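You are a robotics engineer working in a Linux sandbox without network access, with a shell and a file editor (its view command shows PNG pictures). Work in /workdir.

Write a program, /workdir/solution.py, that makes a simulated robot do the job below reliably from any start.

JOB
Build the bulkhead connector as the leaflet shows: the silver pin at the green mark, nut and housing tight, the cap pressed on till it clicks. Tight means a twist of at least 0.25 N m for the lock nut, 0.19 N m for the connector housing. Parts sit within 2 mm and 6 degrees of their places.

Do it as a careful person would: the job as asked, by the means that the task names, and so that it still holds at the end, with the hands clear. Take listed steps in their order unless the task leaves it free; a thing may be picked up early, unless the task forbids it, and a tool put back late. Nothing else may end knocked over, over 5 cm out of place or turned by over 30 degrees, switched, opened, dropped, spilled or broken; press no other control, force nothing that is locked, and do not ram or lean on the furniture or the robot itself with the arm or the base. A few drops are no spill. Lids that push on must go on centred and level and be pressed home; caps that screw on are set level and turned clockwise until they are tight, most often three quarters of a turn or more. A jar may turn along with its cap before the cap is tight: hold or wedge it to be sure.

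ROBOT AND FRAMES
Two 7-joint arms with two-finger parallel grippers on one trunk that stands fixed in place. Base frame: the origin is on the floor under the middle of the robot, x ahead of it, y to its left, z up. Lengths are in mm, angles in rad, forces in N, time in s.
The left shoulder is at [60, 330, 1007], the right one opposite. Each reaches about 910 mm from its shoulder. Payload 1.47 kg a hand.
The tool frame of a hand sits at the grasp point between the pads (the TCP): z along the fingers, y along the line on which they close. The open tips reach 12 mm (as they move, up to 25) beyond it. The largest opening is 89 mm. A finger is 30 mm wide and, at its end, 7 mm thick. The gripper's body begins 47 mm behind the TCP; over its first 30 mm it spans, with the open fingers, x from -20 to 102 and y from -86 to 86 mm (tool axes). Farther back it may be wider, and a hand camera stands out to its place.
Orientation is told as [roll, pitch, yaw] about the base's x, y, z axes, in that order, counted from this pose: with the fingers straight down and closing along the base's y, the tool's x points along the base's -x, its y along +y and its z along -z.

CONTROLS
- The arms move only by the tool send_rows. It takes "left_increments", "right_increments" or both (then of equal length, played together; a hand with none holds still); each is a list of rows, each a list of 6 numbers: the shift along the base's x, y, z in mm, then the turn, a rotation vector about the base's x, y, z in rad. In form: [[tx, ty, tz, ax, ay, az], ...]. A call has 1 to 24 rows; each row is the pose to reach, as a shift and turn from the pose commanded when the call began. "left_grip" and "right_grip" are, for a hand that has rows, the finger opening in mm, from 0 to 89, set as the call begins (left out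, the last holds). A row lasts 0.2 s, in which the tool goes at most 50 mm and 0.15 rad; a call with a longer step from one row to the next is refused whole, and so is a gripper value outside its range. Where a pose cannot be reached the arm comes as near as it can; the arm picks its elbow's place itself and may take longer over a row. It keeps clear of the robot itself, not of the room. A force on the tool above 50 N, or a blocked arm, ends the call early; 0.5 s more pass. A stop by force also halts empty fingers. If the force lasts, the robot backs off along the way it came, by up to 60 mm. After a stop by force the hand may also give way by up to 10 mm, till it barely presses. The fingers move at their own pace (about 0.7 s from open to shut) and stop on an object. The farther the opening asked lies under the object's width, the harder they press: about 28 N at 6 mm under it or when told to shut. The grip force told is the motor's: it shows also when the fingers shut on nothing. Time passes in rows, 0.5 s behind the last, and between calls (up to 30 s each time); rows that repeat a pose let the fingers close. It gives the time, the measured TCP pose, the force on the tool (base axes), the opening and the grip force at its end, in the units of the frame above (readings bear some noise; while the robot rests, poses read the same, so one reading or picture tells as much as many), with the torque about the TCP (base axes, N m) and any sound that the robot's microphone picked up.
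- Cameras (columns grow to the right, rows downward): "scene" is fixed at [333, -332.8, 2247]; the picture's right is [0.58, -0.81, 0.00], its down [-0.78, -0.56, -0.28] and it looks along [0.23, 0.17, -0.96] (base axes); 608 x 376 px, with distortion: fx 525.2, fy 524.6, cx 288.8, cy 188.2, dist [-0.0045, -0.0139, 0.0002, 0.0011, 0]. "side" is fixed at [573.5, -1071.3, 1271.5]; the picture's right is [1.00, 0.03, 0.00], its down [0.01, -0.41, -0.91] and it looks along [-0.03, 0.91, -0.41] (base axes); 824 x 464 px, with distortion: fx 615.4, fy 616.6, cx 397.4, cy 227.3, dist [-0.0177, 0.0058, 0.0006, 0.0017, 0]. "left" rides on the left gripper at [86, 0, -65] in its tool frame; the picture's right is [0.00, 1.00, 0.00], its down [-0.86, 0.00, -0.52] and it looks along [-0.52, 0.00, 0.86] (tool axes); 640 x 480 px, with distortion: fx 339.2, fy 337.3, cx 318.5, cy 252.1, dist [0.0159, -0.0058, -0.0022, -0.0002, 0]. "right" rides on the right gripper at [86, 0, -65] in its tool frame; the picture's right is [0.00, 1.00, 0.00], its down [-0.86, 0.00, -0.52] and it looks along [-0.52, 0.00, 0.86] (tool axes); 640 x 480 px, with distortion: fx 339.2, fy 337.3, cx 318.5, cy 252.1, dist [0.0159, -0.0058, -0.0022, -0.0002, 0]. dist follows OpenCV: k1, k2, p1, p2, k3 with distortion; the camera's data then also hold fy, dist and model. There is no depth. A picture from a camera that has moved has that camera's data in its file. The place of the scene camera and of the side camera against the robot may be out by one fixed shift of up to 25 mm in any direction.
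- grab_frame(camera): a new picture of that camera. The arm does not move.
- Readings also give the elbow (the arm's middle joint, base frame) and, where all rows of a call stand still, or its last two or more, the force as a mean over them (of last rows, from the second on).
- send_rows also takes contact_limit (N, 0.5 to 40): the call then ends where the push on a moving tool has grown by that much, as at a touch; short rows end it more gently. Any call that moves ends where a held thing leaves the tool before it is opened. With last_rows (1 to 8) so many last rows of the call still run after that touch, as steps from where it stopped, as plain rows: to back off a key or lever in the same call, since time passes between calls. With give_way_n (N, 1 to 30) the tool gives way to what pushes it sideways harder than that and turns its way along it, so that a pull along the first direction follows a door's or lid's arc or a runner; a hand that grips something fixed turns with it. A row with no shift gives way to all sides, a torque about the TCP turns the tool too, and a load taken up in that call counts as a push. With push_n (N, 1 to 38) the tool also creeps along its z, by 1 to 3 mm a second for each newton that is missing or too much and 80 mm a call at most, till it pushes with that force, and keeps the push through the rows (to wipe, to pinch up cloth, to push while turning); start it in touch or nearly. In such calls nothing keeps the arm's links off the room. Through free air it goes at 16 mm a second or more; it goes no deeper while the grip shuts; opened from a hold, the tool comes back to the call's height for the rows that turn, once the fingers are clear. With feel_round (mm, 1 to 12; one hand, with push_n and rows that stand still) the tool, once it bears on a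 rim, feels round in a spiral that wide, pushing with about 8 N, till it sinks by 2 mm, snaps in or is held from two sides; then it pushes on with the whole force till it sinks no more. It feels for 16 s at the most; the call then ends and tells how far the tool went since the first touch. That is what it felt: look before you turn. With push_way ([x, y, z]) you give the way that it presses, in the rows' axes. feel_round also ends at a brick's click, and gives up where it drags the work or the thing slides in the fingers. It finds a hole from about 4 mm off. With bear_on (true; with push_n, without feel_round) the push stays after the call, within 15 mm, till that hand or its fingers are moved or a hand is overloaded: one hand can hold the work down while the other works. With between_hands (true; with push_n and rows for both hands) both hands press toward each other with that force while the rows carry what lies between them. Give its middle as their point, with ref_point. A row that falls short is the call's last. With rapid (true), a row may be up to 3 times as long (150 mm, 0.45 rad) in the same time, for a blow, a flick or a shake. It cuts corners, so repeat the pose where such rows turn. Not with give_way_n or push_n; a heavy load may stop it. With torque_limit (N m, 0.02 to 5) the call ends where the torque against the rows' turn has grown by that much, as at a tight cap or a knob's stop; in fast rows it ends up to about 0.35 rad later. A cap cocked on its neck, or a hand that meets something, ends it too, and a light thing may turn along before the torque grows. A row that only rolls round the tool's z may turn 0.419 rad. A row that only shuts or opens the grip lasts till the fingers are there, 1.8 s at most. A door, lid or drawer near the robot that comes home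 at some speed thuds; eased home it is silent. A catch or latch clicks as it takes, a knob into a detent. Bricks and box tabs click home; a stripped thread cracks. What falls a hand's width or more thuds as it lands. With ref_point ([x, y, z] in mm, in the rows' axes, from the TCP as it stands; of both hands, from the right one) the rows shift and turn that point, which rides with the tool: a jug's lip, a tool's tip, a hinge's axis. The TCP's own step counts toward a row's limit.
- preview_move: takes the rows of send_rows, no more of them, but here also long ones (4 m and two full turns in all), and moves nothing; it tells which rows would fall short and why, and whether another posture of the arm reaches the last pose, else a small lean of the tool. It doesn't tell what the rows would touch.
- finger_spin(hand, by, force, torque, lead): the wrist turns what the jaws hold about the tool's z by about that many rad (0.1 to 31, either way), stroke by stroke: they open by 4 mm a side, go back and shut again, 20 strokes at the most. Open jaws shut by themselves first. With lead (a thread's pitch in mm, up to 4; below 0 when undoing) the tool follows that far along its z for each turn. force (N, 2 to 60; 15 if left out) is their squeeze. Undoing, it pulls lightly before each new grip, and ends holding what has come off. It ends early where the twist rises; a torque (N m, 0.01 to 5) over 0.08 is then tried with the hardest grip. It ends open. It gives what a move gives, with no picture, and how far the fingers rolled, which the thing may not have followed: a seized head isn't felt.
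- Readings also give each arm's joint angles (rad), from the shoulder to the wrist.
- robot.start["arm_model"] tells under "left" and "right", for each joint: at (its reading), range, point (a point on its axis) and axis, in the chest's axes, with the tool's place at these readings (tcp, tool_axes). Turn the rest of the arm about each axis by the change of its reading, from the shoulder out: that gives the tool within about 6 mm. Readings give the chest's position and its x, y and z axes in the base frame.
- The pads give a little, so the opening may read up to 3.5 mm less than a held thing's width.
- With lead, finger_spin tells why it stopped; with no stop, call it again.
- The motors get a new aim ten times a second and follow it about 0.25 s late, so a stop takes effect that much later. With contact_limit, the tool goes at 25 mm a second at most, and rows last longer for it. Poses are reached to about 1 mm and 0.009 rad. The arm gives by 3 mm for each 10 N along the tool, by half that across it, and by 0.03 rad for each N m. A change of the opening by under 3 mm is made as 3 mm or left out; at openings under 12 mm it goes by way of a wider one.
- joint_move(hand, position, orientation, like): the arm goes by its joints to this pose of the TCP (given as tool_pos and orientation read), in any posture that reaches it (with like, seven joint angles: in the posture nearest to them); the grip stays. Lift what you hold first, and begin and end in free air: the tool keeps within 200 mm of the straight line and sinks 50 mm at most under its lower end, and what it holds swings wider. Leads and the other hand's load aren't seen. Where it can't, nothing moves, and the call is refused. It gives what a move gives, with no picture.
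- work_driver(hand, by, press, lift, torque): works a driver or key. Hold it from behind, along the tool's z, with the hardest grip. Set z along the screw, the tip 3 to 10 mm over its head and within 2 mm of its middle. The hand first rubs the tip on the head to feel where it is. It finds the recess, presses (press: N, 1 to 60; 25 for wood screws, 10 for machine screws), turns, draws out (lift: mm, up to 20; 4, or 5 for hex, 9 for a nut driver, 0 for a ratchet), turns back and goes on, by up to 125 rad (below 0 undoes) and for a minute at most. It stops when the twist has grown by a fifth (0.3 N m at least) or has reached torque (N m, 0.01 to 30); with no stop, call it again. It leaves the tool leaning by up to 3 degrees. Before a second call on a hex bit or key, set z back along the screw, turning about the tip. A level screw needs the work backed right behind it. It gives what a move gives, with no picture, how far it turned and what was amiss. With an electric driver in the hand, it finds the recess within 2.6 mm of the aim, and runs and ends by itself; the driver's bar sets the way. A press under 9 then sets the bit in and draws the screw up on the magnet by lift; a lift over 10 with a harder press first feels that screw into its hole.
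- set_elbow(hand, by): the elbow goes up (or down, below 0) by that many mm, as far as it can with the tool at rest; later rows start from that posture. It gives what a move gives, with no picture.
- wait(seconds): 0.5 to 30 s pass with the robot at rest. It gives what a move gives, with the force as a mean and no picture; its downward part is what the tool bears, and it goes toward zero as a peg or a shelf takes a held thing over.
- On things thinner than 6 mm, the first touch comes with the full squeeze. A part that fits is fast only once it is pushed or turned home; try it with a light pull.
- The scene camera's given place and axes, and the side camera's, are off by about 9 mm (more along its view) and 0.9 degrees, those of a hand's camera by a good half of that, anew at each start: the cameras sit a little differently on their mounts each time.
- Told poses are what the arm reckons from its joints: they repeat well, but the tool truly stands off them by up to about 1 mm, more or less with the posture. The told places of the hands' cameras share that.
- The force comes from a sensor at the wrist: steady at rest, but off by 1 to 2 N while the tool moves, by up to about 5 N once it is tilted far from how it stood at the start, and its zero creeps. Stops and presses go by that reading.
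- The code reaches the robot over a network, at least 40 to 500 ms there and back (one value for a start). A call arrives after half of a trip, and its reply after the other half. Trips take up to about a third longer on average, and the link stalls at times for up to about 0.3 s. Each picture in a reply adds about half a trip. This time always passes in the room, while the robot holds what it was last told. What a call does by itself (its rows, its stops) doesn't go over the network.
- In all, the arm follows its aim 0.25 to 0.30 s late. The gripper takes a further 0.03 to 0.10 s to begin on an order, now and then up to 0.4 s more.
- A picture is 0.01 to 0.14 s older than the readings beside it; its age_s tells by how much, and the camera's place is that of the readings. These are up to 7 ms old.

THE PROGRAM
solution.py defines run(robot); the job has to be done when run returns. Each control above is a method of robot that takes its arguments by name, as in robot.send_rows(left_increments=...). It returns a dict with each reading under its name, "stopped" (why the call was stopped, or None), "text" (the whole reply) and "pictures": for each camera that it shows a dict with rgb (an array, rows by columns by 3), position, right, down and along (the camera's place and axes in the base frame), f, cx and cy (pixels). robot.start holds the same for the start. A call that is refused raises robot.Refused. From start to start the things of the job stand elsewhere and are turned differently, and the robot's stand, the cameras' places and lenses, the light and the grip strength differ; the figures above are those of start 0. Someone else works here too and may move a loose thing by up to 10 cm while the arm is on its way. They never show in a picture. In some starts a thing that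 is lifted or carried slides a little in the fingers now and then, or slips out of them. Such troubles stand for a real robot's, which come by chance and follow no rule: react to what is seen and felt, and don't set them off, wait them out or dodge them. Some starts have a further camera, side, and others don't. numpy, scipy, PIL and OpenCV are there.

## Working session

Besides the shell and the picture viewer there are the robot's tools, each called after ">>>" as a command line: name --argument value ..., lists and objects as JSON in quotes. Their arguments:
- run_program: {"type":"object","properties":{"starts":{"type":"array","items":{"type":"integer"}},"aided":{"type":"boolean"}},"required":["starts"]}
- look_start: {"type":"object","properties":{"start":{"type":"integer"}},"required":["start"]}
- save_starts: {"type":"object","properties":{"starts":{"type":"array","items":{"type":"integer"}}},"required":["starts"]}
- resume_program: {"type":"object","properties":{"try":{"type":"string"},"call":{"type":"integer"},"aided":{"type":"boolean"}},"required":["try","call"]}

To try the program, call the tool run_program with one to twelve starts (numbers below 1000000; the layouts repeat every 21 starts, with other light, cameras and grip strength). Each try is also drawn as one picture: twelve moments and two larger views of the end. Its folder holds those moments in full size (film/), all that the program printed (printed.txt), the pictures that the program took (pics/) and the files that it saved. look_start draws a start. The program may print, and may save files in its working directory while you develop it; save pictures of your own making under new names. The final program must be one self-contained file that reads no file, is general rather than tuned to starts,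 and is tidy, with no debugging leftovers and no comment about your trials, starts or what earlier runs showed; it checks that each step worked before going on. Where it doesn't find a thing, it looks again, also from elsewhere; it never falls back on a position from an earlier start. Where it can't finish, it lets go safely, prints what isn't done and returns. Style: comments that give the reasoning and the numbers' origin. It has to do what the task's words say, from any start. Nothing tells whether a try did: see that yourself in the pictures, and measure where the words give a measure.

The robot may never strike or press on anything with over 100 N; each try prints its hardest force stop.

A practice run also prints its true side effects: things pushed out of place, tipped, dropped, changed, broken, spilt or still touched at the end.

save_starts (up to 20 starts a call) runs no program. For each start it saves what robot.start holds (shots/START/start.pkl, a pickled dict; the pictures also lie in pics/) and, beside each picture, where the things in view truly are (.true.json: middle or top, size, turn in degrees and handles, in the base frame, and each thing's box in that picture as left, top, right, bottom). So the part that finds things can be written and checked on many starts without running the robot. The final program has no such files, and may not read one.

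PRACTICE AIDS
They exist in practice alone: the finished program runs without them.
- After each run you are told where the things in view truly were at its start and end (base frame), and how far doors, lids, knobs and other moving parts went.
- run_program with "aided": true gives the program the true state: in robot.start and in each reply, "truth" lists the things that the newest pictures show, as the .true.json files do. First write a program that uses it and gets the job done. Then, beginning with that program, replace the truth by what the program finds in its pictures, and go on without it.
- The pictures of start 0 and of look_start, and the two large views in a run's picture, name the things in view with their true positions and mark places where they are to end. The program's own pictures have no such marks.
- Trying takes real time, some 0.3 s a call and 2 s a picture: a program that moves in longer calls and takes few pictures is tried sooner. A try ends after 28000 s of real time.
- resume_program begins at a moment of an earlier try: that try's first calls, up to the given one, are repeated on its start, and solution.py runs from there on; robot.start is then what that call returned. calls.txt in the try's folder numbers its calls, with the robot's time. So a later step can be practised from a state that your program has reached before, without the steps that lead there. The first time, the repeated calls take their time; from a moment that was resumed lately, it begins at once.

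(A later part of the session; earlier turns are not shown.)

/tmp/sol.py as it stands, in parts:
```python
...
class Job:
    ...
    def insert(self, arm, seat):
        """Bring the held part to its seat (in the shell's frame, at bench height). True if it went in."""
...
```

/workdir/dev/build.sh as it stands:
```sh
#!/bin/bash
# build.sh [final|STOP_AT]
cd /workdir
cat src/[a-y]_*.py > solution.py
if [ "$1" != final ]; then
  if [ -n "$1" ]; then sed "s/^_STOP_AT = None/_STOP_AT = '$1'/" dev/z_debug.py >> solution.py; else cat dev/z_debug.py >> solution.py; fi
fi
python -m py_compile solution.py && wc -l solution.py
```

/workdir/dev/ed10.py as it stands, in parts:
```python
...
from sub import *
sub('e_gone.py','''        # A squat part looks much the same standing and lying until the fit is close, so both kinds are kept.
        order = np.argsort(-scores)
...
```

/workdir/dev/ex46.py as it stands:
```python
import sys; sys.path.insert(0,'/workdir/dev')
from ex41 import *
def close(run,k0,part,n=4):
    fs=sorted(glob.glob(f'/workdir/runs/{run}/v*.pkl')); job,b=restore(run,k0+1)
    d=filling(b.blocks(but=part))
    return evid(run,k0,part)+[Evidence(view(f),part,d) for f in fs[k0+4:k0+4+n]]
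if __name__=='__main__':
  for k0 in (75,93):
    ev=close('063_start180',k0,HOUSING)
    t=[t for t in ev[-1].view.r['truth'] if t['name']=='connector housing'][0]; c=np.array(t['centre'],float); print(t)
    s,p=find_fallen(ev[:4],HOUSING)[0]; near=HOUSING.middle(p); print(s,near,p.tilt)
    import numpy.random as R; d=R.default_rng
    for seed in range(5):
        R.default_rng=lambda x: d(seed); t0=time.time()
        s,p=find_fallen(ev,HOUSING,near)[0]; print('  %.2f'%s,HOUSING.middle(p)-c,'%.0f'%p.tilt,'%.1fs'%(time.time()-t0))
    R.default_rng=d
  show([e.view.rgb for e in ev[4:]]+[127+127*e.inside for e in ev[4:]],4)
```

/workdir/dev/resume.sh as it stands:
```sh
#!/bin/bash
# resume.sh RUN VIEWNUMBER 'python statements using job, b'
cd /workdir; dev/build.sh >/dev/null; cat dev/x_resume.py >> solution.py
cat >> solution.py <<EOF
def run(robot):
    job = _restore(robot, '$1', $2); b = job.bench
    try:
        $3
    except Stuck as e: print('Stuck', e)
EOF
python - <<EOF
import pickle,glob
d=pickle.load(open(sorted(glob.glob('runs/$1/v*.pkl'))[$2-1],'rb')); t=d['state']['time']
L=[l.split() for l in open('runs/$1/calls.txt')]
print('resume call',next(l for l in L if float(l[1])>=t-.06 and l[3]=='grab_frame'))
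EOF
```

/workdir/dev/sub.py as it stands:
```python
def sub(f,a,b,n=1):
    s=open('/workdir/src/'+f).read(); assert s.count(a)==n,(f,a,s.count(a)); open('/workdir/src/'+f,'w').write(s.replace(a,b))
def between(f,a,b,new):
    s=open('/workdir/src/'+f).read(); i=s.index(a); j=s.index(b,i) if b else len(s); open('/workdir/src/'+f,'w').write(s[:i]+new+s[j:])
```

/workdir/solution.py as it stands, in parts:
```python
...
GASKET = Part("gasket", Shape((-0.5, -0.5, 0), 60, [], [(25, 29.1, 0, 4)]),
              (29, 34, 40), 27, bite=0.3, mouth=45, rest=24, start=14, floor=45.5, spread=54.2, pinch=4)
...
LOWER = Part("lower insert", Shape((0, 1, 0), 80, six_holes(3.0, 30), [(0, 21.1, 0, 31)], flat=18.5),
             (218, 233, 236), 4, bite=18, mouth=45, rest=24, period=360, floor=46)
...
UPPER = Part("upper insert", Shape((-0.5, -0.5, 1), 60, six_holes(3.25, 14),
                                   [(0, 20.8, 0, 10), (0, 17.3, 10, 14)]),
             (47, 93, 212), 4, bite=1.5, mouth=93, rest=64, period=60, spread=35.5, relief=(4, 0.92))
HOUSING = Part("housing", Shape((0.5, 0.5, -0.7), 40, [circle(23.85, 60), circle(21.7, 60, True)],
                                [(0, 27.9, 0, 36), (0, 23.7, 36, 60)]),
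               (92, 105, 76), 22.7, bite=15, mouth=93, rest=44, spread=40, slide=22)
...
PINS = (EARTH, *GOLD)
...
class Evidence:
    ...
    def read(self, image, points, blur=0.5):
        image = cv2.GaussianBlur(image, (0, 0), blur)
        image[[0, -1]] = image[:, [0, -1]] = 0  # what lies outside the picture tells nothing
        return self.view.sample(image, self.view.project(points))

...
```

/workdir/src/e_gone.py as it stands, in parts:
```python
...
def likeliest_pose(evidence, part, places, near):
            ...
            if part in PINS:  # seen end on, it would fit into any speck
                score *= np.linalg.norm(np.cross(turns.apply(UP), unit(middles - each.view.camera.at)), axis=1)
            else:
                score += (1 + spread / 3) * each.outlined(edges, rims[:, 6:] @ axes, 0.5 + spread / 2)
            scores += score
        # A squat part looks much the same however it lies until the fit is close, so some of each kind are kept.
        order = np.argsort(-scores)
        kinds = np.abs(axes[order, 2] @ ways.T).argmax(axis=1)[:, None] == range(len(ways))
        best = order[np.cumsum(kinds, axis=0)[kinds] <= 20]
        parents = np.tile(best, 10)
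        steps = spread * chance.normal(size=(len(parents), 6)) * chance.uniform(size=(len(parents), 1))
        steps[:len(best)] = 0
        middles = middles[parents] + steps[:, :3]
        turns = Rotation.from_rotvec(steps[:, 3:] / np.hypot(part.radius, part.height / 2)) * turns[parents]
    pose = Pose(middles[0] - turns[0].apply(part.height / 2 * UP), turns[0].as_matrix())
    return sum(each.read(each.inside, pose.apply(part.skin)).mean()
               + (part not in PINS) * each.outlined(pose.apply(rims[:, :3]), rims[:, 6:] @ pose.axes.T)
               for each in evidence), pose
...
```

```bash
cd /workdir && grep -E "SEEK|^ take|STEP|PRINT|inspect|find_fallen|set_down|drag" runs/064_start177/log.txt | cut -c1-200; cat /tmp/r0.txt /tmp/r1.txt | cut -c1-130
```

```text
STEP housing call 0 cpu 1
    r drag t1328 n21 [846.2 -54.1 819.7] e [-0.6  0.2 -4.4] h20 F [1.5 0.4 2.5] Mz 0.01 w 0.0 22.4 
  find_fallen 3.11 4 [854.8   1.  768.3] tilt 91
  find_fallen -0.40 4 [665.9 112.4 771.7] tilt 118
  find_fallen 4.46 5 [854.7   1.3 767.9] tilt 90
  SEEK housing trust False True fallen True [855.  -28.7 767.9] yaw 0.6 tilt 89.9 axis h91 err [ 0.7 -0.7 -0.1] dyaw 0.0 truetilt 90 cpu 14
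    l drag t1394 n21 [837.8  55.9 810.4] e [ 0.   0.1 -9. ] h-20 F [-0.7  0.8  2.3] Mz -0.02 w 0.0 22.6 
  find_fallen 2.96 4 [837.4  -6.5 769.6] tilt 91
  find_fallen -0.47 4 [667.6 124.2 771.2] tilt 124
  find_fallen 3.99 5 [837.3  -6.4 770. ] tilt 90
  SEEK housing trust False True fallen True [832.6 -36.  770.2] yaw 176.3 tilt 90.5 axis h81 err [ 0.3 -0.4  2. ] dyaw 0.0 truetilt 90 cpu 14
 take housing right h96 lean 27 -> h135 lean 27 gap 7 [832.6 -36.  770.2] yaw 176.3 tilt 90.5 to [595.  174.  767.8] cost 10.9 spare 21 100
  set_down [595.  174.  767.8] yaw -150.0 tilt 90.0
  find_fallen 1.59 4 [582.4 202.9 768.7] tilt 88
  find_fallen -0.31 4 [665.8 112.9 771.3] tilt 118
  find_fallen -0.31 4 [ 665.4 -224.1  784.8] tilt 59
  find_fallen 6.65 8 [581.9 202.3 768.1] tilt 90
  SEEK housing trust True True fallen True [597.  176.5 768. ] yaw 29.6 tilt 89.8 axis h120 err [-0.1  0.3  0.1] dyaw 0.0 truetilt 90 cpu 22
 take housing right h106 lean -26 -> h5 lean 42 gap 7 [597.  176.5 768. ] yaw 29.6 tilt 89.8 to [585.  191.4 749.2] cost 8.5 spare 34 58
  set_down [585.  191.4 749.2] yaw -145.4 tilt 19.3
  SEEK housing trust True True fallen False [582.3 190.2 740. ] yaw 0.0 tilt 0.0 axis h63 err [ 0.3  0.2 -0. ] dyaw 0.0 truetilt 0 cpu 1
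 take housing right h45 lean 19 -> h25 lean 19 gap 7 [582.3 190.2 740. ] yaw 0.0 tilt 0.0 to [664.4 -49.  784. ] cost 0.0 spare 69 140
  inspect housing want 44 [-0.8 -0.6 43.8] yaw -0.0 tilt 0.9 [0.49] err [-0.9  0.1 -0.2] dyaw 0.0 truetilt 0
STEP ring call 159 cpu 61
 take coding ring left h-45 lean 19 -> h-32 lean 19 gap 7 [ 556.6 -198.   740. ] yaw -0.0 tilt 0.0 to [664.4 -49.3 814. ] cost 0.0 spare 77 87
  inspect coding ring want 74 [ 0.3 -0.1 74.5] yaw 0.0 tilt 1.1 [0.85] err [0.3 0.5 0.5] dyaw 0.0 truetilt 0
STEP cap call 178 cpu 61
 take cap right h-5 lean 19 -> h25 lean 19 gap 7 [ 762.5 -362.4  740. ] yaw -0.0 tilt 0.0 to [664.9 -49.4 829. ] cost 0.0 spare 102 136
  inspect cap want 89 [ 0.4 -0.5 89.5] yaw 0.0 tilt 1.4 [1.0] err [0.2 0.  1. ] dyaw 0.0 truetilt 0
96
047_start124 47 seal disc | old 0.91 1 near 5.27 1.3 2 | new 0.91 1 near 5.29 1.5 1
049_start132 28 gasket | old 3.81 1 near 10.14 1.6 1 | new 3.77 1 near 10.08 1.6 1
049_start133 17 gasket | old 2.71 1 near 4.58 1.0 0 | new 2.71 1 near 4.62 1.0 0
049_start134 17 gasket | old 2.53 1 near 4.28 1.0 2 | new 2.53 1 near 4.22 0.7 1
049_start134 47 lower insert | old 1.64 1 near 3.74 1.8 1 | new 1.64 1 near 3.74 1.7 1
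049_start135 31 lock nut | old 2.13 5 near 4.51 1.0 0 | new 2.13 5 near 4.62 1.0 0
049_start136 17 gasket | old 1.78 2 near 3.63 0.9 0 | new 1.71 1 near 3.64 1.0 0
049_start136 38 lock nut | old 3.20 1 near 5.97 1.5 0 | new 3.19 2 near 6.49 0.4 1
049_start137 17 gasket | old 2.18 4 near 3.57 0.5 1 | new 2.22 4 near 3.57 0.2 0
049_start137 40 lock nut | old 1.82 3 near 4.43 1.2 2 | new 1.79 1 near 4.54 1.2 1
049_start138 17 gasket | old 2.51 2 near 4.22 0.9 1 | new 2.42 2 near 4.15 0.9 1
049_start138 35 gasket | old 2.17 4 near 8.01 0.4 2 | new 2.17 4 near 8.06 0.3 2
049_start138 65 lower insert | old 1.29 1 near 3.27 1.9 1 | new 1.29 1 near 3.27 1.8 1
049_start139 26 gasket | old 3.31 0 near 8.43 0.9 2 | new 3.30 0 near 8.38 1.0 2
049_start139 54 lower insert | old 3.74 1 near 7.83 1.9 1 | new 3.73 1 near 7.80 1.9 0
049_start139 72 lower insert | old 4.01 1 near 8.17 2.3 1 | new 4.01 1 near 8.16 1.9 1
049_start139 90 lower insert | old 3.80 1 near 8.05 1.9 1 | new 3.80 1 near 8.04 2.1 0
049_start139 108 lower insert | old 4.06 1 near 8.94 2.6 0 | new 4.06 1 near 8.92 2.1 1
049_start139 126 lower insert | old 4.08 1 near 9.57 2.1 1 | new 4.08 1 near 9.57 2.2 0
057_start202 22 lock nut | old 1.58 2 near 6.81 1.2 3 | new 1.63 289 near 1.65 288.2 7
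059_start202 35 lock nut | old 1.78 8 near 4.59 0.5 1 | new 1.76 8 near 4.58 0.4 1
059_start202 53 lock nut | old 2.23 11 near 8.49 0.4 0 | new 2.18 10 near 8.49 0.4 0
063_start174 26 gasket | old 2.35 1 near 6.32 1.0 3 | new 2.36 2 near 6.45 1.0 2
063_start174 66 gold pin | old 0.51 2 near 1.68 0.5 1 | new 0.51 2 near 1.66 0.7 1
063_start174 100 upper insert | old 2.05 1 near 7.68 0.6 1 | new 2.05 1 near 7.72 0.8 0
063_start174 132 cap | old 1.36 3 near 6.92 1.0 1 | new 1.36 3 near 6.88 0.9 0
063_start175 74 coding ring | old 3.01 2 near 5.62 1.0 5 | new 3.10 2 near 5.63 0.5 3
063_start176 20 lock nut | old 3.92 1 near 7.97 0.9 0 | new 3.93 1 near 7.97 0.9 1
063_start176 77 coding ring | old 1.76 4 near 4.54 0.9 2 | new 1.66 4 near 4.66 1.1 0
063_start176 101 cap | old 1.99 1 near 7.44 1.5 0 | new 1.97 2 near 7.47 1.6 0
063_start177 60 upper insert | old 2.29 2 near 7.59 0.7 1 | new 2.26 3 near 7.56 0.8 1
96
049_start132 17 gasket | old 2.60 0 near 4.38 0.5 2 | new 2.54 1 near 4.41 0.3 0
049_start132 48 lower insert | old 1.85 1 near 4.08 1.4 0 | new 1.85 1 near 4.06 1.1 0
049_start133 32 lock nut | old 2.93 1 near 5.29 0.8 1 | new 2.92 1 near 5.30 0.8 1
049_start134 32 lock nut | old 2.41 4 near 4.70 0.9 1 | new 2.41 4 near 4.01 1.2 2
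049_start135 17 gasket | old 2.03 4 near 3.89 1.6 2 | new 2.02 4 near 3.70 2.1 1
049_start135 46 lower insert | old 1.31 3 near 3.17 1.6 1 | new 1.31 3 near 3.16 1.6 1
049_start136 26 gasket | old 1.73 5 near 6.25 1.1 1 | new 1.72 5 near 6.25 1.0 1
049_start136 53 lower insert | old 1.15 2 near 2.78 1.4 0 | new 1.15 2 near 2.77 1.4 0
049_start137 28 gasket | old 1.76 4 near 6.02 1.2 1 | new 1.76 4 near 6.01 1.1 1
049_start137 55 lower insert | old 0.93 24 near 1.99 24.8 38 | new 0.93 24 near 1.98 25.2 38
049_start138 26 gasket | old 2.24 1 near 4.01 0.8 0 | new 2.23 1 near 3.96 0.8 0
049_start138 48 lock nut | old 1.83 14 near 4.72 0.3 2 | new 1.82 14 near 4.69 0.4 1
049_start139 17 gasket | old 1.88 5 near 3.67 0.9 1 | new 1.88 5 near 3.57 0.9 1
049_start139 39 lock nut | old 1.72 1 near 4.23 0.8 2 | new 1.68 1 near 4.23 0.8 2
049_start139 63 lower insert | old 4.03 1 near 8.13 2.0 1 | new 4.02 1 near 8.12 2.1 1
049_start139 81 lower insert | old 4.14 1 near 9.13 1.5 1 | new 4.12 2 near 9.15 1.5 1
049_start139 99 lower insert | old 4.18 1 near 8.82 2.0 0 | new 4.16 1 near 8.83 2.0 0
049_start139 117 lower insert | old 4.16 2 near 9.50 2.1 0 | new 4.17 2 near 9.50 2.0 0
049_start139 135 lower insert | old 2.66 2 near 8.05 1.5 0 | new 2.65 2 near 8.05 1.6 0
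059_start202 22 lock nut | old 1.68 1 near 6.19 0.2 1 | new 1.68 1 near 6.15 0.3 0
059_start202 44 lock nut | old 2.60 18 near 8.53 0.3 1 | new 2.52 19 near 8.03 3.0 15
060_start202 23 lock nut | old 1.74 2 near 6.12 0.3 0 | new 1.74 2 near 6.12 0.3 1
063_start174 17 gasket | old 3.04 3 near 6.97 1.0 1 | new 3.07 2 near 6.98 0.9 1
063_start174 35 gasket | old 3.16 2 near 6.29 1.1 3 | new 3.18 2 near 6.27 1.1 3
063_start174 75 gold pin | old 0.42 3 near 2.50 1.1 0 | new 0.40 4 near 2.41 1.5 0
063_start174 118 coding ring | old 2.74 1 near 5.70 0.6 2 | new 2.70 2 near 5.75 0.6 2
063_start175 54 upper insert | old 0.82 2 near 6.97 0.7 1 | new 0.68 8 near 7.01 0.7 3
063_start175 86 cap | old -0.38 296 near -0.33 297.7 18 | new -0.38 296 near -0.32 298.4 20
063_start176 61 upper insert | old 3.72 1 near 6.64 0.7 0 | new 3.69 1 near 6.63 0.7 1
063_start176 91 cap | old 1.64 2 near 7.20 1.5 0 | new 1.64 1 near 7.21 1.6 1
063_start177 51 upper insert | old 1.49 1 near 6.82 4.4 2 | new 1.49 1 near 6.81 4.2 3
```

```bash
cd /workdir && pkill -f ex47; cat > dev/ed12.py <<'EOF'
import sys; sys.path.insert(0,'/workdir/dev')
from sub import *
sub('e_gone.py','''        best = order[np.cumsum(kinds, axis=0)[kinds] <= 20]
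''','''        best = order[(np.arange(len(order)) < 40) | (np.cumsum(kinds, axis=0)[kinds] <= 16)]
''')
EOF
python dev/ed12.py; python dev/ex46.py; dev/resume.sh 063_start180 130 'b.lying[CAP] = CAP.resting(np.array([652.5,-325,740]), spin(110) @ rot([0, np.radians(95), 0])); b.fallen.add(CAP); b.seek(CAP, np.array([652.,-325,740])); job.cap()'
```

```text
{'name': 'connector housing', 'centre': [744.0, 47.0, 768.0], 'size': [56.0, 56.0, 60.0], 'yaw': -179.0, 'tilt': 90, 'foot_top_z': [732.0, 804.0]}
3.448891692784177 [744.15  48.12 768.65] 90.39587288348143
  7.80 [-0.16  0.39  0.17] 89 8.1s
  7.95 [-0.4   0.52  0.11] 89 8.4s
  7.79 [-0.42  0.49 -0.06] 89 8.8s
  8.05 [-0.73  0.6  -0.2 ] 89 9.0s
  7.90 [-0.65  0.46 -0.1 ] 89 8.5s
{'name': 'connector housing', 'centre': [581.0, 250.0, 768.0], 'size': [56.0, 56.0, 60.0], 'yaw': -30.0, 'tilt': 90, 'foot_top_z': [730.0, 806.0]}
1.1697069820147048 [577.33 248.37 769.25] 93.67108442248049
  6.74 [-0.62  0.26 -0.49] 90 8.7s
  6.88 [-0.52 -0.08 -0.72] 91 8.5s
  6.71 [-0.29  0.03 -0.48] 90 8.7s
  6.81 [-0.34  0.01 -0.64] 90 8.8s
  6.59 [-0.55  0.05 -0.39] 90 8.6s
resume call ['672', '1798.8', 's', 'grab_frame']
```

>>> resume_program --try "063_start180" --call 672 --aided true

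```text
start 180: the program ran to its end; ended at 2041 s after 81 calls; force stops 0; side effects: none; picture: runs/065_start180/film.png
truly, at the start (base frame, mm): flange gasket middle [665.0, 170.0, 756.0], turned -90.0 degrees; lower insert middle [813.0, -228.0, 755.0], turned 54.0 degrees; earth pin middle [685.0, -185.0, 787.0], turned -90.0 degrees; contact pin middle [685.0, -221.0, 785.0], turned -90.0 degrees; contact pin middle [645.0, -149.0, 785.0], turned -90.0 degrees; contact pin middle [645.0, -185.0, 785.0], turned -90.0 degrees; contact pin middle [645.0, -221.0, 785.0], turned -90.0 degrees; contact pin middle [685.0, -149.0, 785.0], turned -90.0 degrees; seal disc middle [555.0, -52.0, 744.0], turned 155.0 degrees; upper insert middle [544.0, 123.0, 747.0], turned 76.0 degrees; coding ring middle [901.0, -323.0, 745.0], turned 43.0 degrees; lock nut middle [721.0, 285.0, 745.0], turned -73.0 degrees; connector housing middle [785.0, -65.0, 770.0], turned 95.0 degrees; dust cap middle [649.0, -303.0, 747.0], turned -103.0 degrees; connector shell middle [665.0, 0.0, 763.0], turned -90.0 degrees
truly, at the end (base frame, mm): flange gasket middle [665.0, 0.0, 766.0], turned -90.0 degrees; lower insert middle [666.0, 1.0, 779.0], turned -93.0 degrees; earth pin middle [665.0, -12.0, 790.0], turned -92.0 degrees; contact pin middle [676.0, -6.0, 788.0], turned -33.0 degrees; contact pin middle [655.0, 7.0, 788.0], turned -80.0 degrees; contact pin middle [666.0, 13.0, 788.0], turned -94.0 degrees; contact pin middle [676.0, 6.0, 788.0], turned -93.0 degrees; contact pin middle [654.0, -5.0, 788.0], turned -80.0 degrees; seal disc middle [665.0, 1.0, 800.0], turned 147.0 degrees; upper insert middle [665.0, 0.0, 811.0], turned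 89.0 degrees; coding ring middle [665.0, 1.0, 819.0], turned 129.0 degrees; lock nut middle [665.0, 0.0, 772.0], turned -68.0 degrees; connector housing middle [665.0, 0.0, 808.0], turned 81.0 degrees; dust cap middle [665.0, 0.0, 836.0], turned 114.0 degrees; connector shell middle [665.0, 0.0, 763.0], turned -91.0 degrees; connector leaflet middle [1000.0, 122.0, 873.0], turned -102.0 degrees
```

```bash
cd /workdir && grep -E "SEEK|^ take|STEP|PRINT|inspect|find_fallen|set_down|drag" runs/065_start180/log.txt | cut -c1-200; cat src/a_base.py src/b_view.py
```

```text
  find_fallen 1.75 4 [903.1  20.4 783.4] tilt 39
  find_fallen 1.74 4 [904.3  20.2 781.7] tilt 40
  find_fallen 1.19 4 [ 652.1 -322.2  767.6] tilt 89
  find_fallen 2.08 5 [903.9  20.8 782.2] tilt 41
  find_fallen 2.07 5 [903.4  20.6 782.7] tilt 139
  find_fallen 6.71 8 [ 652.1 -320.8  766.5] tilt 89
  SEEK cap trust True True fallen True [ 654.7 -327.8  766.4] yaw 21.3 tilt 89.4 axis h111 err [ 0.1  0.2 -1.5] dyaw 0.0 truetilt 90 cpu 28
STEP cap call 28 cpu 29
 take cap right h-69 lean 18 -> h-40 lean -37 gap 7 [ 654.7 -327.8  766.4] yaw 21.3 tilt 89.4 to [ 581.5 -328.9  755.2] cost 1.4 spare 155 66
  set_down [ 581.5 -328.9  755.2] yaw 90.3 tilt 33.6
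  find_fallen 1.85 4 [ 575.7 -327.4  749.4] tilt 175
  find_fallen 1.83 4 [ 575.5 -327.2  748.7] tilt 178
  find_fallen 1.69 4 [903.3  20.5 782.5] tilt 139
  find_fallen 7.27 8 [ 575.1 -326.9  747.2] tilt 0
  SEEK cap trust True True fallen False [ 575.5 -326.7  740. ] yaw -130.3 tilt 0.0 axis h-79 err [0.5 0.3 0.5] dyaw 0.0 truetilt 0 cpu 19
 take cap right h45 lean 19 -> h29 lean 19 gap 7 [ 575.5 -326.7  740. ] yaw -130.3 tilt 0.0 to [664.6   0.7 829. ] cost 0.4 spare 265 114
  inspect cap want 89 [ 0.5 -0.  89. ] yaw -0.0 tilt 0.5 [1.0] err [0.3 0.8 0.5] dyaw 0.0 truetilt 0
import contextlib
import copy
import functools
import itertools
from dataclasses import dataclass, field, replace

import cv2
import numpy as np
from scipy import ndimage
from scipy.optimize import least_squares
from scipy.spatial.transform import Rotation

# ---------------------------------------------------------------------------------------------
# Geometry helpers. Lengths are in mm; headings, leans and yaws are in degrees.
# ---------------------------------------------------------------------------------------------

UP = np.array([0.0, 0.0, 1.0])


def rot(vector):
    return Rotation.from_rotvec(vector).as_matrix()


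def rotvec(matrix):
    return Rotation.from_matrix(matrix).as_rotvec()


def spin(angle):
    """The turn by so many degrees about the vertical."""
    cos, sin = np.cos(np.radians(angle)), np.sin(np.radians(angle))
    return np.array([[cos, -sin, 0], [sin, cos, 0], [0, 0, 1]])


def level(heading):
    """The horizontal unit vector that points to this heading."""
    return spin(heading)[:, 0]


def heading_of(vector):
    return np.degrees(np.arctan2(vector[1], vector[0]))


def wrap(angle, period=360.0):
    return (angle + period / 2) % period - period / 2


def unit(vectors):
    return vectors / (np.linalg.norm(vectors, axis=-1, keepdims=True) + 1e-12)


def span(low, high, step):
    """Evenly spaced values from low to high, both included, at most a step apart."""
    return np.linspace(low, high, int(np.ceil((high - low) / step - 1e-9)) + 1)


def lattice(xs, ys, zs):
    return np.array(list(itertools.product(xs, ys, zs)), float)


@dataclass
class Pose:
    """A place and the axes (columns) of a thing; a @ b is b given in a's frame."""
    at: np.ndarray
    axes: np.ndarray = field(default_factory=lambda: np.eye(3))

    def __matmul__(self, other):
        return Pose(self.apply(other.at), self.axes @ other.axes)

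    def apply(self, points):
        return np.asarray(points, float) @ self.axes.T + self.at

    def inverse(self):
        return Pose(-self.at @ self.axes, self.axes.T)

    def shifted(self, by):
        return Pose(self.at + by, self.axes)

    def swing_to(self, other):
        """The turn to another pose apart from the change of yaw, as a rotation vector."""
        return rotvec(spin(-other.yaw) @ other.axes @ self.axes.T @ spin(self.yaw))

    def toward(self, other, share):
        """Part of the way to another pose; the yaw never passes 180, where the wrist has its stop."""
        axes = rot(share * self.swing_to(other)) @ spin(-self.yaw) @ self.axes
        return Pose(self.at + share * (other.at - self.at), spin(self.yaw + share * (other.yaw - self.yaw)) @ axes)

    def distance_to(self, other):
        return np.linalg.norm(other.at - self.at)

    def angle_to(self, other):
        return np.degrees(np.linalg.norm(rotvec(other.axes @ self.axes.T)))

    @property
    def yaw(self):
        return heading_of(self.axes[:, 0])

    @property
    def tilt(self):
        return np.degrees(np.arccos(np.clip(self.axes[2, 2], -1, 1)))


# ---------------------------------------------------------------------------------------------
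# The hand
# ---------------------------------------------------------------------------------------------

WIDE_OPEN = 89.0
PAD = 15.0  # half the width of a finger
# The hand camera in the tool frame (right, down, along), as the robot's description gives it.
CAMERA = Pose(np.array([86.0, 0.0, -65.0]), rot([0, -0.543, 0]) @ spin(90))
# A finger's thickness and half width at some distances behind its tip, read off the hand
# camera's pictures; the last row is the knuckle, which makes the stated 86 mm when wide open.
FINGER = np.array([[0, 7, 15], [14, 7, 15], [15, 13, 15], [36, 15, 16], [60, 41, 20]], float)


def hand_axes(heading, lean):
    """Tool axes with the camera toward the heading and the fingers leaning that way."""
    cos, sin = np.cos(np.radians(lean)), np.sin(np.radians(lean))
    return spin(heading) @ np.array([[cos, 0, sin], [0, -1, 0], [sin, 0, -cos]])


def tip_reach(opening):
    """How far the tips stand out beyond the TCP: they swing on 55 mm links from 12 to 25 mm."""
    return np.sqrt(55.0 ** 2 - (opening / 2 - 8.94) ** 2) - 30.04


def finger_points(opening, side, step=6.0):
    """Points on the edges and the outer face of one finger, in the tool frame."""
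    points = []
    for back in span(0, FINGER[-1, 0], step):
        thick, half = (np.interp(back, FINGER[:, 0], FINGER[:, k]) for k in (1, 2))
        points.append(lattice(span(-half, half, step), side * (opening / 2 + span(0, thick, 8)),
                              [tip_reach(opening) - back]))
    return np.vstack(points)


@functools.lru_cache(maxsize=None)
def hand_points(opening):
    """Points on fingers, knuckles, camera and wrist, in the tool frame."""
    knuckle = max(opening / 2 + 41, 60)
    wrist = [48 * level(a) - z * UP for a in range(0, 360, 15) for z in span(80, 260, 15)]
    return np.vstack([finger_points(opening, 1), finger_points(opening, -1),
                      lattice([-20, 0, 20], span(-knuckle, knuckle, 10), [-47, -62, -77]),
                      lattice(span(20, 102, 10), span(-30, 30, 10), [-47, -90]), wrist])


# ---------------------------------------------------------------------------------------------
# Pictures
# ---------------------------------------------------------------------------------------------

MAT = np.array([80.0, 115.0, 160.0])  # every picture is rescaled so that the mat has this colour


class View:
    """A hand camera's picture, with the pose of the tool that took it."""

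    def __init__(self, picture, arm):
        self.arm, self.tool, self.opening = arm, arm.tool, arm.opening
        self.lens = np.array([[picture["f"], 0, picture["cx"]],
                              [0, picture.get("fy", picture["f"]), picture["cy"]], [0, 0, 1]])
        self.distortion = np.array(picture.get("dist", np.zeros(5)), float)
        rgb = np.asarray(picture["rgb"], np.float32)
        red, green, blue = np.moveaxis(cv2.blur(rgb, (5, 5))[::4, ::4], 2, 0)
        bluish = (blue > 1.3 * red) & (blue > 1.1 * green) & (green > 1.1 * red) & (blue > 50)
        mat = np.median(rgb[::4, ::4][bluish], axis=0) if bluish.mean() > 0.03 else MAT
        self.rgb = rgb * (MAT / mat).astype(np.float32)
        self.size = np.array(rgb.shape[1::-1])
        self.free = self._not_fingers()

    @property
    def camera(self):
        return self.tool @ self.arm.mount

    def _not_fingers(self):
        free = np.ones(self.rgb.shape[:2], np.uint8)
        for side in (1, -1):
            points = finger_points(self.opening, side)
            backs = tip_reach(self.opening) - points[:, 2]
            for back in range(0, 60, 6):
                self._blank(free, self.tool.apply(points[np.abs(backs - back - 3) < 4]))
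        return cv2.erode(free, np.ones((3, 3), np.uint8))

    def _blank(self, free, points):
        cv2.fillConvexPoly(free, cv2.convexHull(np.round(self.project(points)).astype(np.int32)), 0)

    def without(self, *clouds):
        """The same picture, leaving out what these clouds of points hide."""
        view = copy.copy(self)
        view.free = self.free.copy()
        for points in clouds:
            self._blank(view.free, points)
        return view

    def project(self, points):
        camera = self.camera
        local = (points - camera.at) @ camera.axes
        depth = np.maximum(local[..., 2], 1.0)
        x, y = local[..., 0] / depth, local[..., 1] / depth
        k1, k2, p1, p2, k3 = self.distortion
        r2 = np.minimum(x * x + y * y, 2.5)  # the lens model only holds inside the picture
        bulge = 1 + r2 * (k1 + r2 * (k2 + r2 * k3))
        xd = x * bulge + 2 * p1 * x * y + p2 * (r2 + 2 * x * x)
        yd = y * bulge + p1 * (r2 + 2 * y * y) + 2 * p2 * x * y
        return np.stack([xd, yd], -1) * np.diag(self.lens)[:2] + self.lens[:2, 2]

    def inside(self, pixels, margin=3):
        return np.all((pixels > margin) & (pixels < self.size - 1 - margin), axis=-1)

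    def sample(self, image, pixels):
        """The image's values at these pixels, interpolated."""
        count = pixels.size // 2
        rows = np.resize(np.clip(pixels, -9, 9999).astype(np.float32), (count // 256 + 1, 256, 2))
        values = cv2.remap(image, rows, None, cv2.INTER_LINEAR, borderMode=cv2.BORDER_REPLICATE)
        return values.reshape(-1, *image.shape[2:])[:count].reshape(pixels.shape[:-1] + image.shape[2:])

    def shows(self, points):
        """Which points lie in the picture and clear of the fingers."""
        pixels = self.project(points)
        return self.inside(pixels) & (self.sample(self.free, pixels) > 0)

    def colours(self, points):
        return self.sample(self.rgb, self.project(points))

    def shade(self, weights, blur):
        """The picture as one weighted sum of red, green and blue."""
        return cv2.GaussianBlur(self.rgb @ np.array(weights, np.float32), (0, 0), blur)
```

```bash
cd /workdir && cat src/c_fit.py src/e_find.py
```

```text
# ---------------------------------------------------------------------------------------------
# Fitting known shapes to pictures
# ---------------------------------------------------------------------------------------------
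# An edge is an array with one row per sample: its place, the direction across the edge (from
# the side where the shape's shade is high to the side where it is low) and the direction along it.

def circle(radius, height, inward=False, centre=(0, 0)):
    count = max(12, int(2.5 * radius))
    out = np.array([level(a) for a in np.arange(count) * 360 / count])
    return np.hstack([np.r_[centre, height] + radius * out, -out if inward else out, np.cross(UP, out)])


def line(start, end, across, step=2.5):
    start, end = np.array(start, float), np.array(end, float)
    return np.array([np.r_[start + share * (end - start), across, unit(end - start)]
                     for share in span(0, 1, step / np.linalg.norm(end - start))])


def rectangle(half_x, half_y, height, inward=False, corner=6.0):
    """Four sides without their rounded corners."""
    sides = []
    for heading, out, half in zip((0, 90, 180, 270), [half_x, half_y] * 2, [half_y, half_x] * 2):
        middle, reach = out * level(heading) + height * UP, (half - corner) * level(heading + 90)
        sides.append(line(middle - reach, middle + reach, level(heading + 180 * inward)))
    return np.vstack(sides)


@dataclass
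class Shape:
    """How a thing looks, in its own frame."""
    shade: tuple  # weights of red, green and blue that make it stand out
    contrast: float  # the usual fall of that shade across its edges
    marks: list = ()  # edges on its upper faces
    tubes: list = ()  # (inner radius, outer radius, low, high): these give its silhouette
    flat: float = np.inf  # a key flat cuts it off this far toward -y

    def edges(self, eye):
        """The edges that can be seen from this place."""
        found = [edge[~self._hidden(edge, eye, False)] for edge in self.marks]
        for inner, outer, low, high in self.tubes:
            rims = [circle(outer, z) for z in (low, high)]
            rims += [circle(inner, z, inward=True) for z in (low, high) if inner]
            if np.hypot(*eye[:2]) > outer:
                turn = np.degrees(np.arccos(outer / np.hypot(*eye[:2])))
                rims += [line(outer * out + low * UP, outer * out + high * UP, out)
                         for out in (level(heading_of(eye) + turn), level(heading_of(eye) - turn))]
            found += [edge[~self._hidden(edge, eye, True)] for edge in rims]
        found = np.vstack(found)
        return found[found[:, 1] > -self.flat]

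    def _hidden(self, edge, eye, backed):
        """Where the thing itself lies in front of the edge's outer side or, if backed, behind it."""
        points = edge[:, :3] + 0.2 * edge[:, 3:6] + (0 if backed else 1.1) * UP  # marks may be sunk
        hidden = np.zeros(len(points), bool)
        for inner, outer, low, high in self.tubes:
            share = (span(low, high, 0.5)[:, None] - points[:, 2]) / (eye[2] - points[:, 2] + 1e-9)
            radii = np.linalg.norm(points[:, :2] + share[..., None] * (eye - points)[:, :2], axis=-1)
            hidden |= np.any((radii > inner) & (radii < outer) & (backed | (share > 0)), axis=0)
        return hidden


def seen_edges(view, shape, pose):
    edges = shape.edges(pose.inverse().apply(view.camera.at))
    return edges[view.shows(pose.apply(edges[:, :3]))] if len(edges) else edges


def best_pose(view, shape, poses, width=1.2):
    """Of poses near the first, the one at which the shade falls across most of the edges."""
    edges = seen_edges(view, shape, poses[0])
    if len(edges) < 10:
        return poses[0]
    image = view.shade(shape.shade, 1.0)
    ats, axes = np.array([p.at for p in poses]), np.array([p.axes for p in poses])
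    high, low = (view.sample(image, view.project(
        ats[:, None] + (edges[:, :3] + side * width * edges[:, 3:6]) @ axes.transpose(0, 2, 1)))
        for side in (-1, 1))
    return poses[np.argmax(np.tanh((high - low) / shape.contrast).mean(axis=1))]


class Trace:
    """Where a shape's edges really run in one picture, sought within reach pixels of a pose."""

    def __init__(self, view, shape, pose, reach):
        edges = seen_edges(view, shape, pose)
        self.view, self.expected = view, len(edges)
        if not len(edges):
            self.points, self.pixels, self.normals = np.zeros((0, 3)), np.zeros((0, 2)), np.zeros((0, 2))
            return
        pixels, across, along = (view.project(pose.apply(edges[:, :3] + nudge))
                                 for nudge in (0, 0.1 * edges[:, 3:6], 0.1 * edges[:, 6:]))
        normals = unit(along - pixels)[:, ::-1] * [1, -1]
        normals *= np.sign(np.sum(normals * (across - pixels), axis=1, keepdims=True))
        steps = span(-reach - 2, reach + 2, 0.25)
        profile = view.sample(view.shade(shape.shade, 0.7), pixels[:, None] + steps[:, None] * normals[:, None])
        fall, steps = profile[:, :-8] - profile[:, 8:], steps[4:-4]
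        peak = np.argmax(fall, axis=1)
        height = fall.max(axis=1)
        weight = np.maximum(fall - 0.6 * height[:, None], 0) * (np.abs(steps - steps[peak, None]) < 1.6)
        offset = weight @ steps / (weight.sum(axis=1) + 1e-9)
        good = (height > 0.25 * shape.contrast) & (np.abs(steps[peak]) <= reach)
        self.points, self.normals = edges[good, :3], normals[good]
        self.pixels = (pixels + offset[:, None] * normals)[good]

    def misses(self, pose):
        """How many pixels each traced point lies off the shape's edge at this pose."""
        return np.sum((self.view.project(pose.apply(self.points)) - self.pixels) * self.normals, axis=1)

    def support(self, pose):
        """The share of the expected edge points that the picture bears out."""
        return np.sum(np.abs(self.misses(pose)) < 1.0) / max(self.expected, 20)


def adjust(misses, slack, start):
    """The values, each held near zero by its slack, that make the misses (pixels) least."""
    slack = np.array(slack, float)

    def residuals(scaled):
        # Stray edges must not pull: a miss counts less and less beyond half a pixel.
        off = misses(scaled * slack) / 0.5
        return np.r_[np.sign(off) * np.sqrt(np.log1p(off ** 2)), scaled]

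    return least_squares(residuals, start / slack, x_scale="jac", max_nfev=25).x * slack


def nudged(pose, change, frame=np.eye(3), pivot=np.zeros(3)):
    """The pose shifted (mm) and turned (degrees) about a point of its own, along a frame's axes."""
    axes = rot(frame @ np.radians(change[3:])) @ pose.axes
    return Pose(pose.apply(pivot) + frame @ change[:3] - axes @ pivot, axes)


def fit(views, shape, pose, slack, frame=np.eye(3), pivot=np.zeros(3), reaches=(4, 2, 1.5)):
    """The pose refined on the pictures' edges, and its support."""
    start, change = pose, np.zeros(6)
    for reach in reaches:
        traces = [Trace(view, shape, pose, reach) for view in views]
        change = adjust(lambda values: np.concatenate(
            [trace.misses(nudged(start, values, frame, pivot)) for trace in traces]), slack, change)
        pose = nudged(start, change, frame, pivot)
    return pose, np.mean([trace.support(pose) for trace in traces])


# ---------------------------------------------------------------------------------------------
# Finding things in a picture
# ---------------------------------------------------------------------------------------------

def likeness(colours, paint):
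    """From 0 to 1: how near colours come to a paint, in hue strictly and in brightness loosely."""
    paint, total = np.array(paint, float), colours.sum(axis=-1, keepdims=True) + 1.0
    hue = paint / paint.sum()
    allowed = 0.045 + 0.3 * np.linalg.norm(hue - 1 / 3)  # strong colours vary more
    off_hue = np.linalg.norm(colours / total - hue, axis=-1) / allowed
    off_light = np.log(total[..., 0] / paint.sum()) / (11 * allowed)
    return np.exp(-off_hue ** 2 - off_light ** 4)


def painted(view, points, paint):
    """The mean likeness to a paint of those points that the picture shows."""
    shown = points[view.shows(points)]
    return likeness(view.colours(shown), paint).mean() if len(shown) else 0.0


def likely_places(view, height, paint, on, off, count=4, cell=2.0):
    """Places where the picture, laid onto a level plane, has the paint at the points on and not at off."""
    xs, ys = span(*BENCH_X, cell), span(*BENCH_Y, cell)
    grid = np.stack(np.meshgrid(xs, ys, [height], indexing="ij"), -1)[:, :, 0]
    shown, colours = view.shows(grid), view.colours(grid)
    reach = int(np.abs(off[:, :2]).max() / cell) + 2
    kernel = np.zeros((2 * reach + 1,) * 2, np.float32)
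    for points, weight in ((on, 1.0), (off, -1.0)):
        np.add.at(kernel, tuple(np.round(points[:, :2] / cell).astype(int).T + reach), weight / len(points))
    score = cv2.filter2D((likeness(colours, paint) * shown).astype(np.float32), -1, kernel)
    # Things lie on the mat, unlike their pictures on the leaflet.
    mat = (likeness(colours, MAT) * shown).astype(np.float32)
    window = (2 * reach + 25,) * 2
    score *= cv2.blur(mat, window) > 0.2 * cv2.blur(shown.astype(np.float32), window)
    peaks = (score == ndimage.maximum_filter(score, 25)) & (score > 0.08)
    return grid[peaks][np.argsort(-score[peaks])[:count]]


def around(pose, reach, step, turns=(0,)):
    """The pose itself first, then level shifts and turns of it."""
    shifts = lattice(span(-reach, reach, step), span(-reach, reach, step), [0])
    return [pose] + [Pose(pose.at + shift, axes) for axes in [spin(turn) @ pose.axes for turn in turns]
                     for shift in shifts]


def find_block(view, shape, paint, on, off):
    """The fixture's plate or the rack: both are bolted down roughly square to the bench."""
    found = []
    for place in likely_places(view, BENCH + on[0, 2], paint, on, off):
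        pose = Pose(np.r_[place[:2], BENCH])
        pose = best_pose(view, shape, around(pose, 9, 3, range(-24, 25, 4)), width=3)
        pose, support = fit([view], shape, pose, (3, 3, 8, 0.5, 0.5, 3))
        if support > 0.6 and view.shows(pose.apply(on)).all():
            found.append((support, pose))
    return max(found, key=lambda item: item[0], default=(0, None))


def find_plate(view):
    return find_block(view, PLATE, WHITE_PLATE, rectangle(38, 38, 23.6)[:, :3],
                      np.vstack([rectangle(50, 50, 23.6), rectangle(27, 27, 23.6)])[:, :3])


def find_rack(view):
    return find_block(view, RACK, GREY_RACK, rectangle(33, 49, RACK_TOP)[:, :3], rectangle(46, 74, RACK_TOP)[:, :3])


def with_mark(view, pose):
    """The lower insert's pose turned by whole holes so that x points to its green mark, or None."""
    poses = [Pose(pose.at, pose.axes @ spin(turn)) for turn in range(0, 360, 60)]
    mark = lattice([16.5, 18], span(-5, 5, 1), [LOWER.height])
    green = np.array([view.colours(p.apply(mark)).mean(axis=0) @ GREENNESS for p in poses])
    second, most = np.sort(green - np.median(green))[-2:]
    return poses[np.argmax(green)] if most > max(15, 2 * second) else None


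def face_points(part, beyond=0.0):
    return circle(part.face + beyond, part.height)[:, :3]


def check_part(view, part, pose, reach):
    """The part's true pose if it lies within reach of this one, and how well it shows there."""
    turns = range(-30, 30, 6) if part.period else (0,)
    for step in (max(reach / 8, 1.5), 1.5):
        pose = best_pose(view, part.shape, around(pose, reach, step, turns), width=0.8 * step)
        reach = step
    if part is LOWER:
        pose = with_mark(view, pose)
        if pose is None:
            return 0.0, None
    pose, support = fit([view], part.shape, pose, (3, 3, 0.01, 0.01, 0.01, 5 if part.period else 0.01))
    face = pose.apply(face_points(part))
    if support < 0.4 or view.shows(face).mean() < 0.6 or painted(view, face, part.paint) < 0.2:
        return 0.0, None
    return support * view.shows(face).mean(), pose


def find_part(view, part, height, allowed=lambda place: True):
    """The best sighting of a part that lies at this height, anywhere in the picture."""
    beyond = part.radius + 6 - part.face
    on = face_points(part) if part.face > 10 else np.vstack([face_points(part), face_points(part, 14)])
    found = [check_part(view, part, Pose(np.r_[place[:2], height]), 8 + 0.3 * part.height)
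             for place in likely_places(view, height + part.height, part.paint, on, face_points(part, beyond))
             if allowed(place)]
    return max(found, key=lambda item: item[0], default=(0, None))


def hole_light(view, mouth):
    """How bright the hole at this place is; an empty one is nearly black."""
    return np.median(view.colours(mouth + circle(1.5, 0)[:, :3]))


def gold_shaft(view, foot):
    """From 0 to 1: how much of a gold pin shows that stands at this place."""
    return painted(view, foot + lattice([0], [0], span(30, 75, 2)), GOLD[0].paint)


def pin_in(view, mouth):
    """The name of the pin that stands in the insert's hole at this place, or None."""
    if painted(view, mouth + circle(1.5, 0)[:, :3], GOLD[0].paint) > 0.35:
        return GOLD[0].name
    return EARTH.name if hole_light(view, mouth) > 75 else None  # silver reads over 100, no pin under 50
```

```bash
cd /workdir && python - <<'EOF'
s=open('src/a_base.py').read()
s='''"""Build the bulkhead connector in the leaflet's order.

The hand cameras are calibrated on the fixture's white plate and then find every part. Each part
is sighted again just before it is taken, measured in the fingers, lowered by feel and inspected
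in its place. One that has been moved or has slipped is sought, stood up again if need be, and
fetched anew. Nut and housing are turned until they bear their twist; the cap is pressed till it clicks.
"""
'''+s
open('src/a_base.py','w').write(s)
EOF
awk 'length>120' src/*.py; cp -r src old/src_065; dev/build.sh && cat dev/x_slip.py >> solution.py && cat >> solution.py <<'EOF'
_SEED = 7
def _WHICH(rng):
    return [GASKET, LOWER, PINS[rng.integers(3)], PINS[3 + rng.integers(3)], HOUSING, UPPER]
EOF
```

```text
1972 solution.py
```

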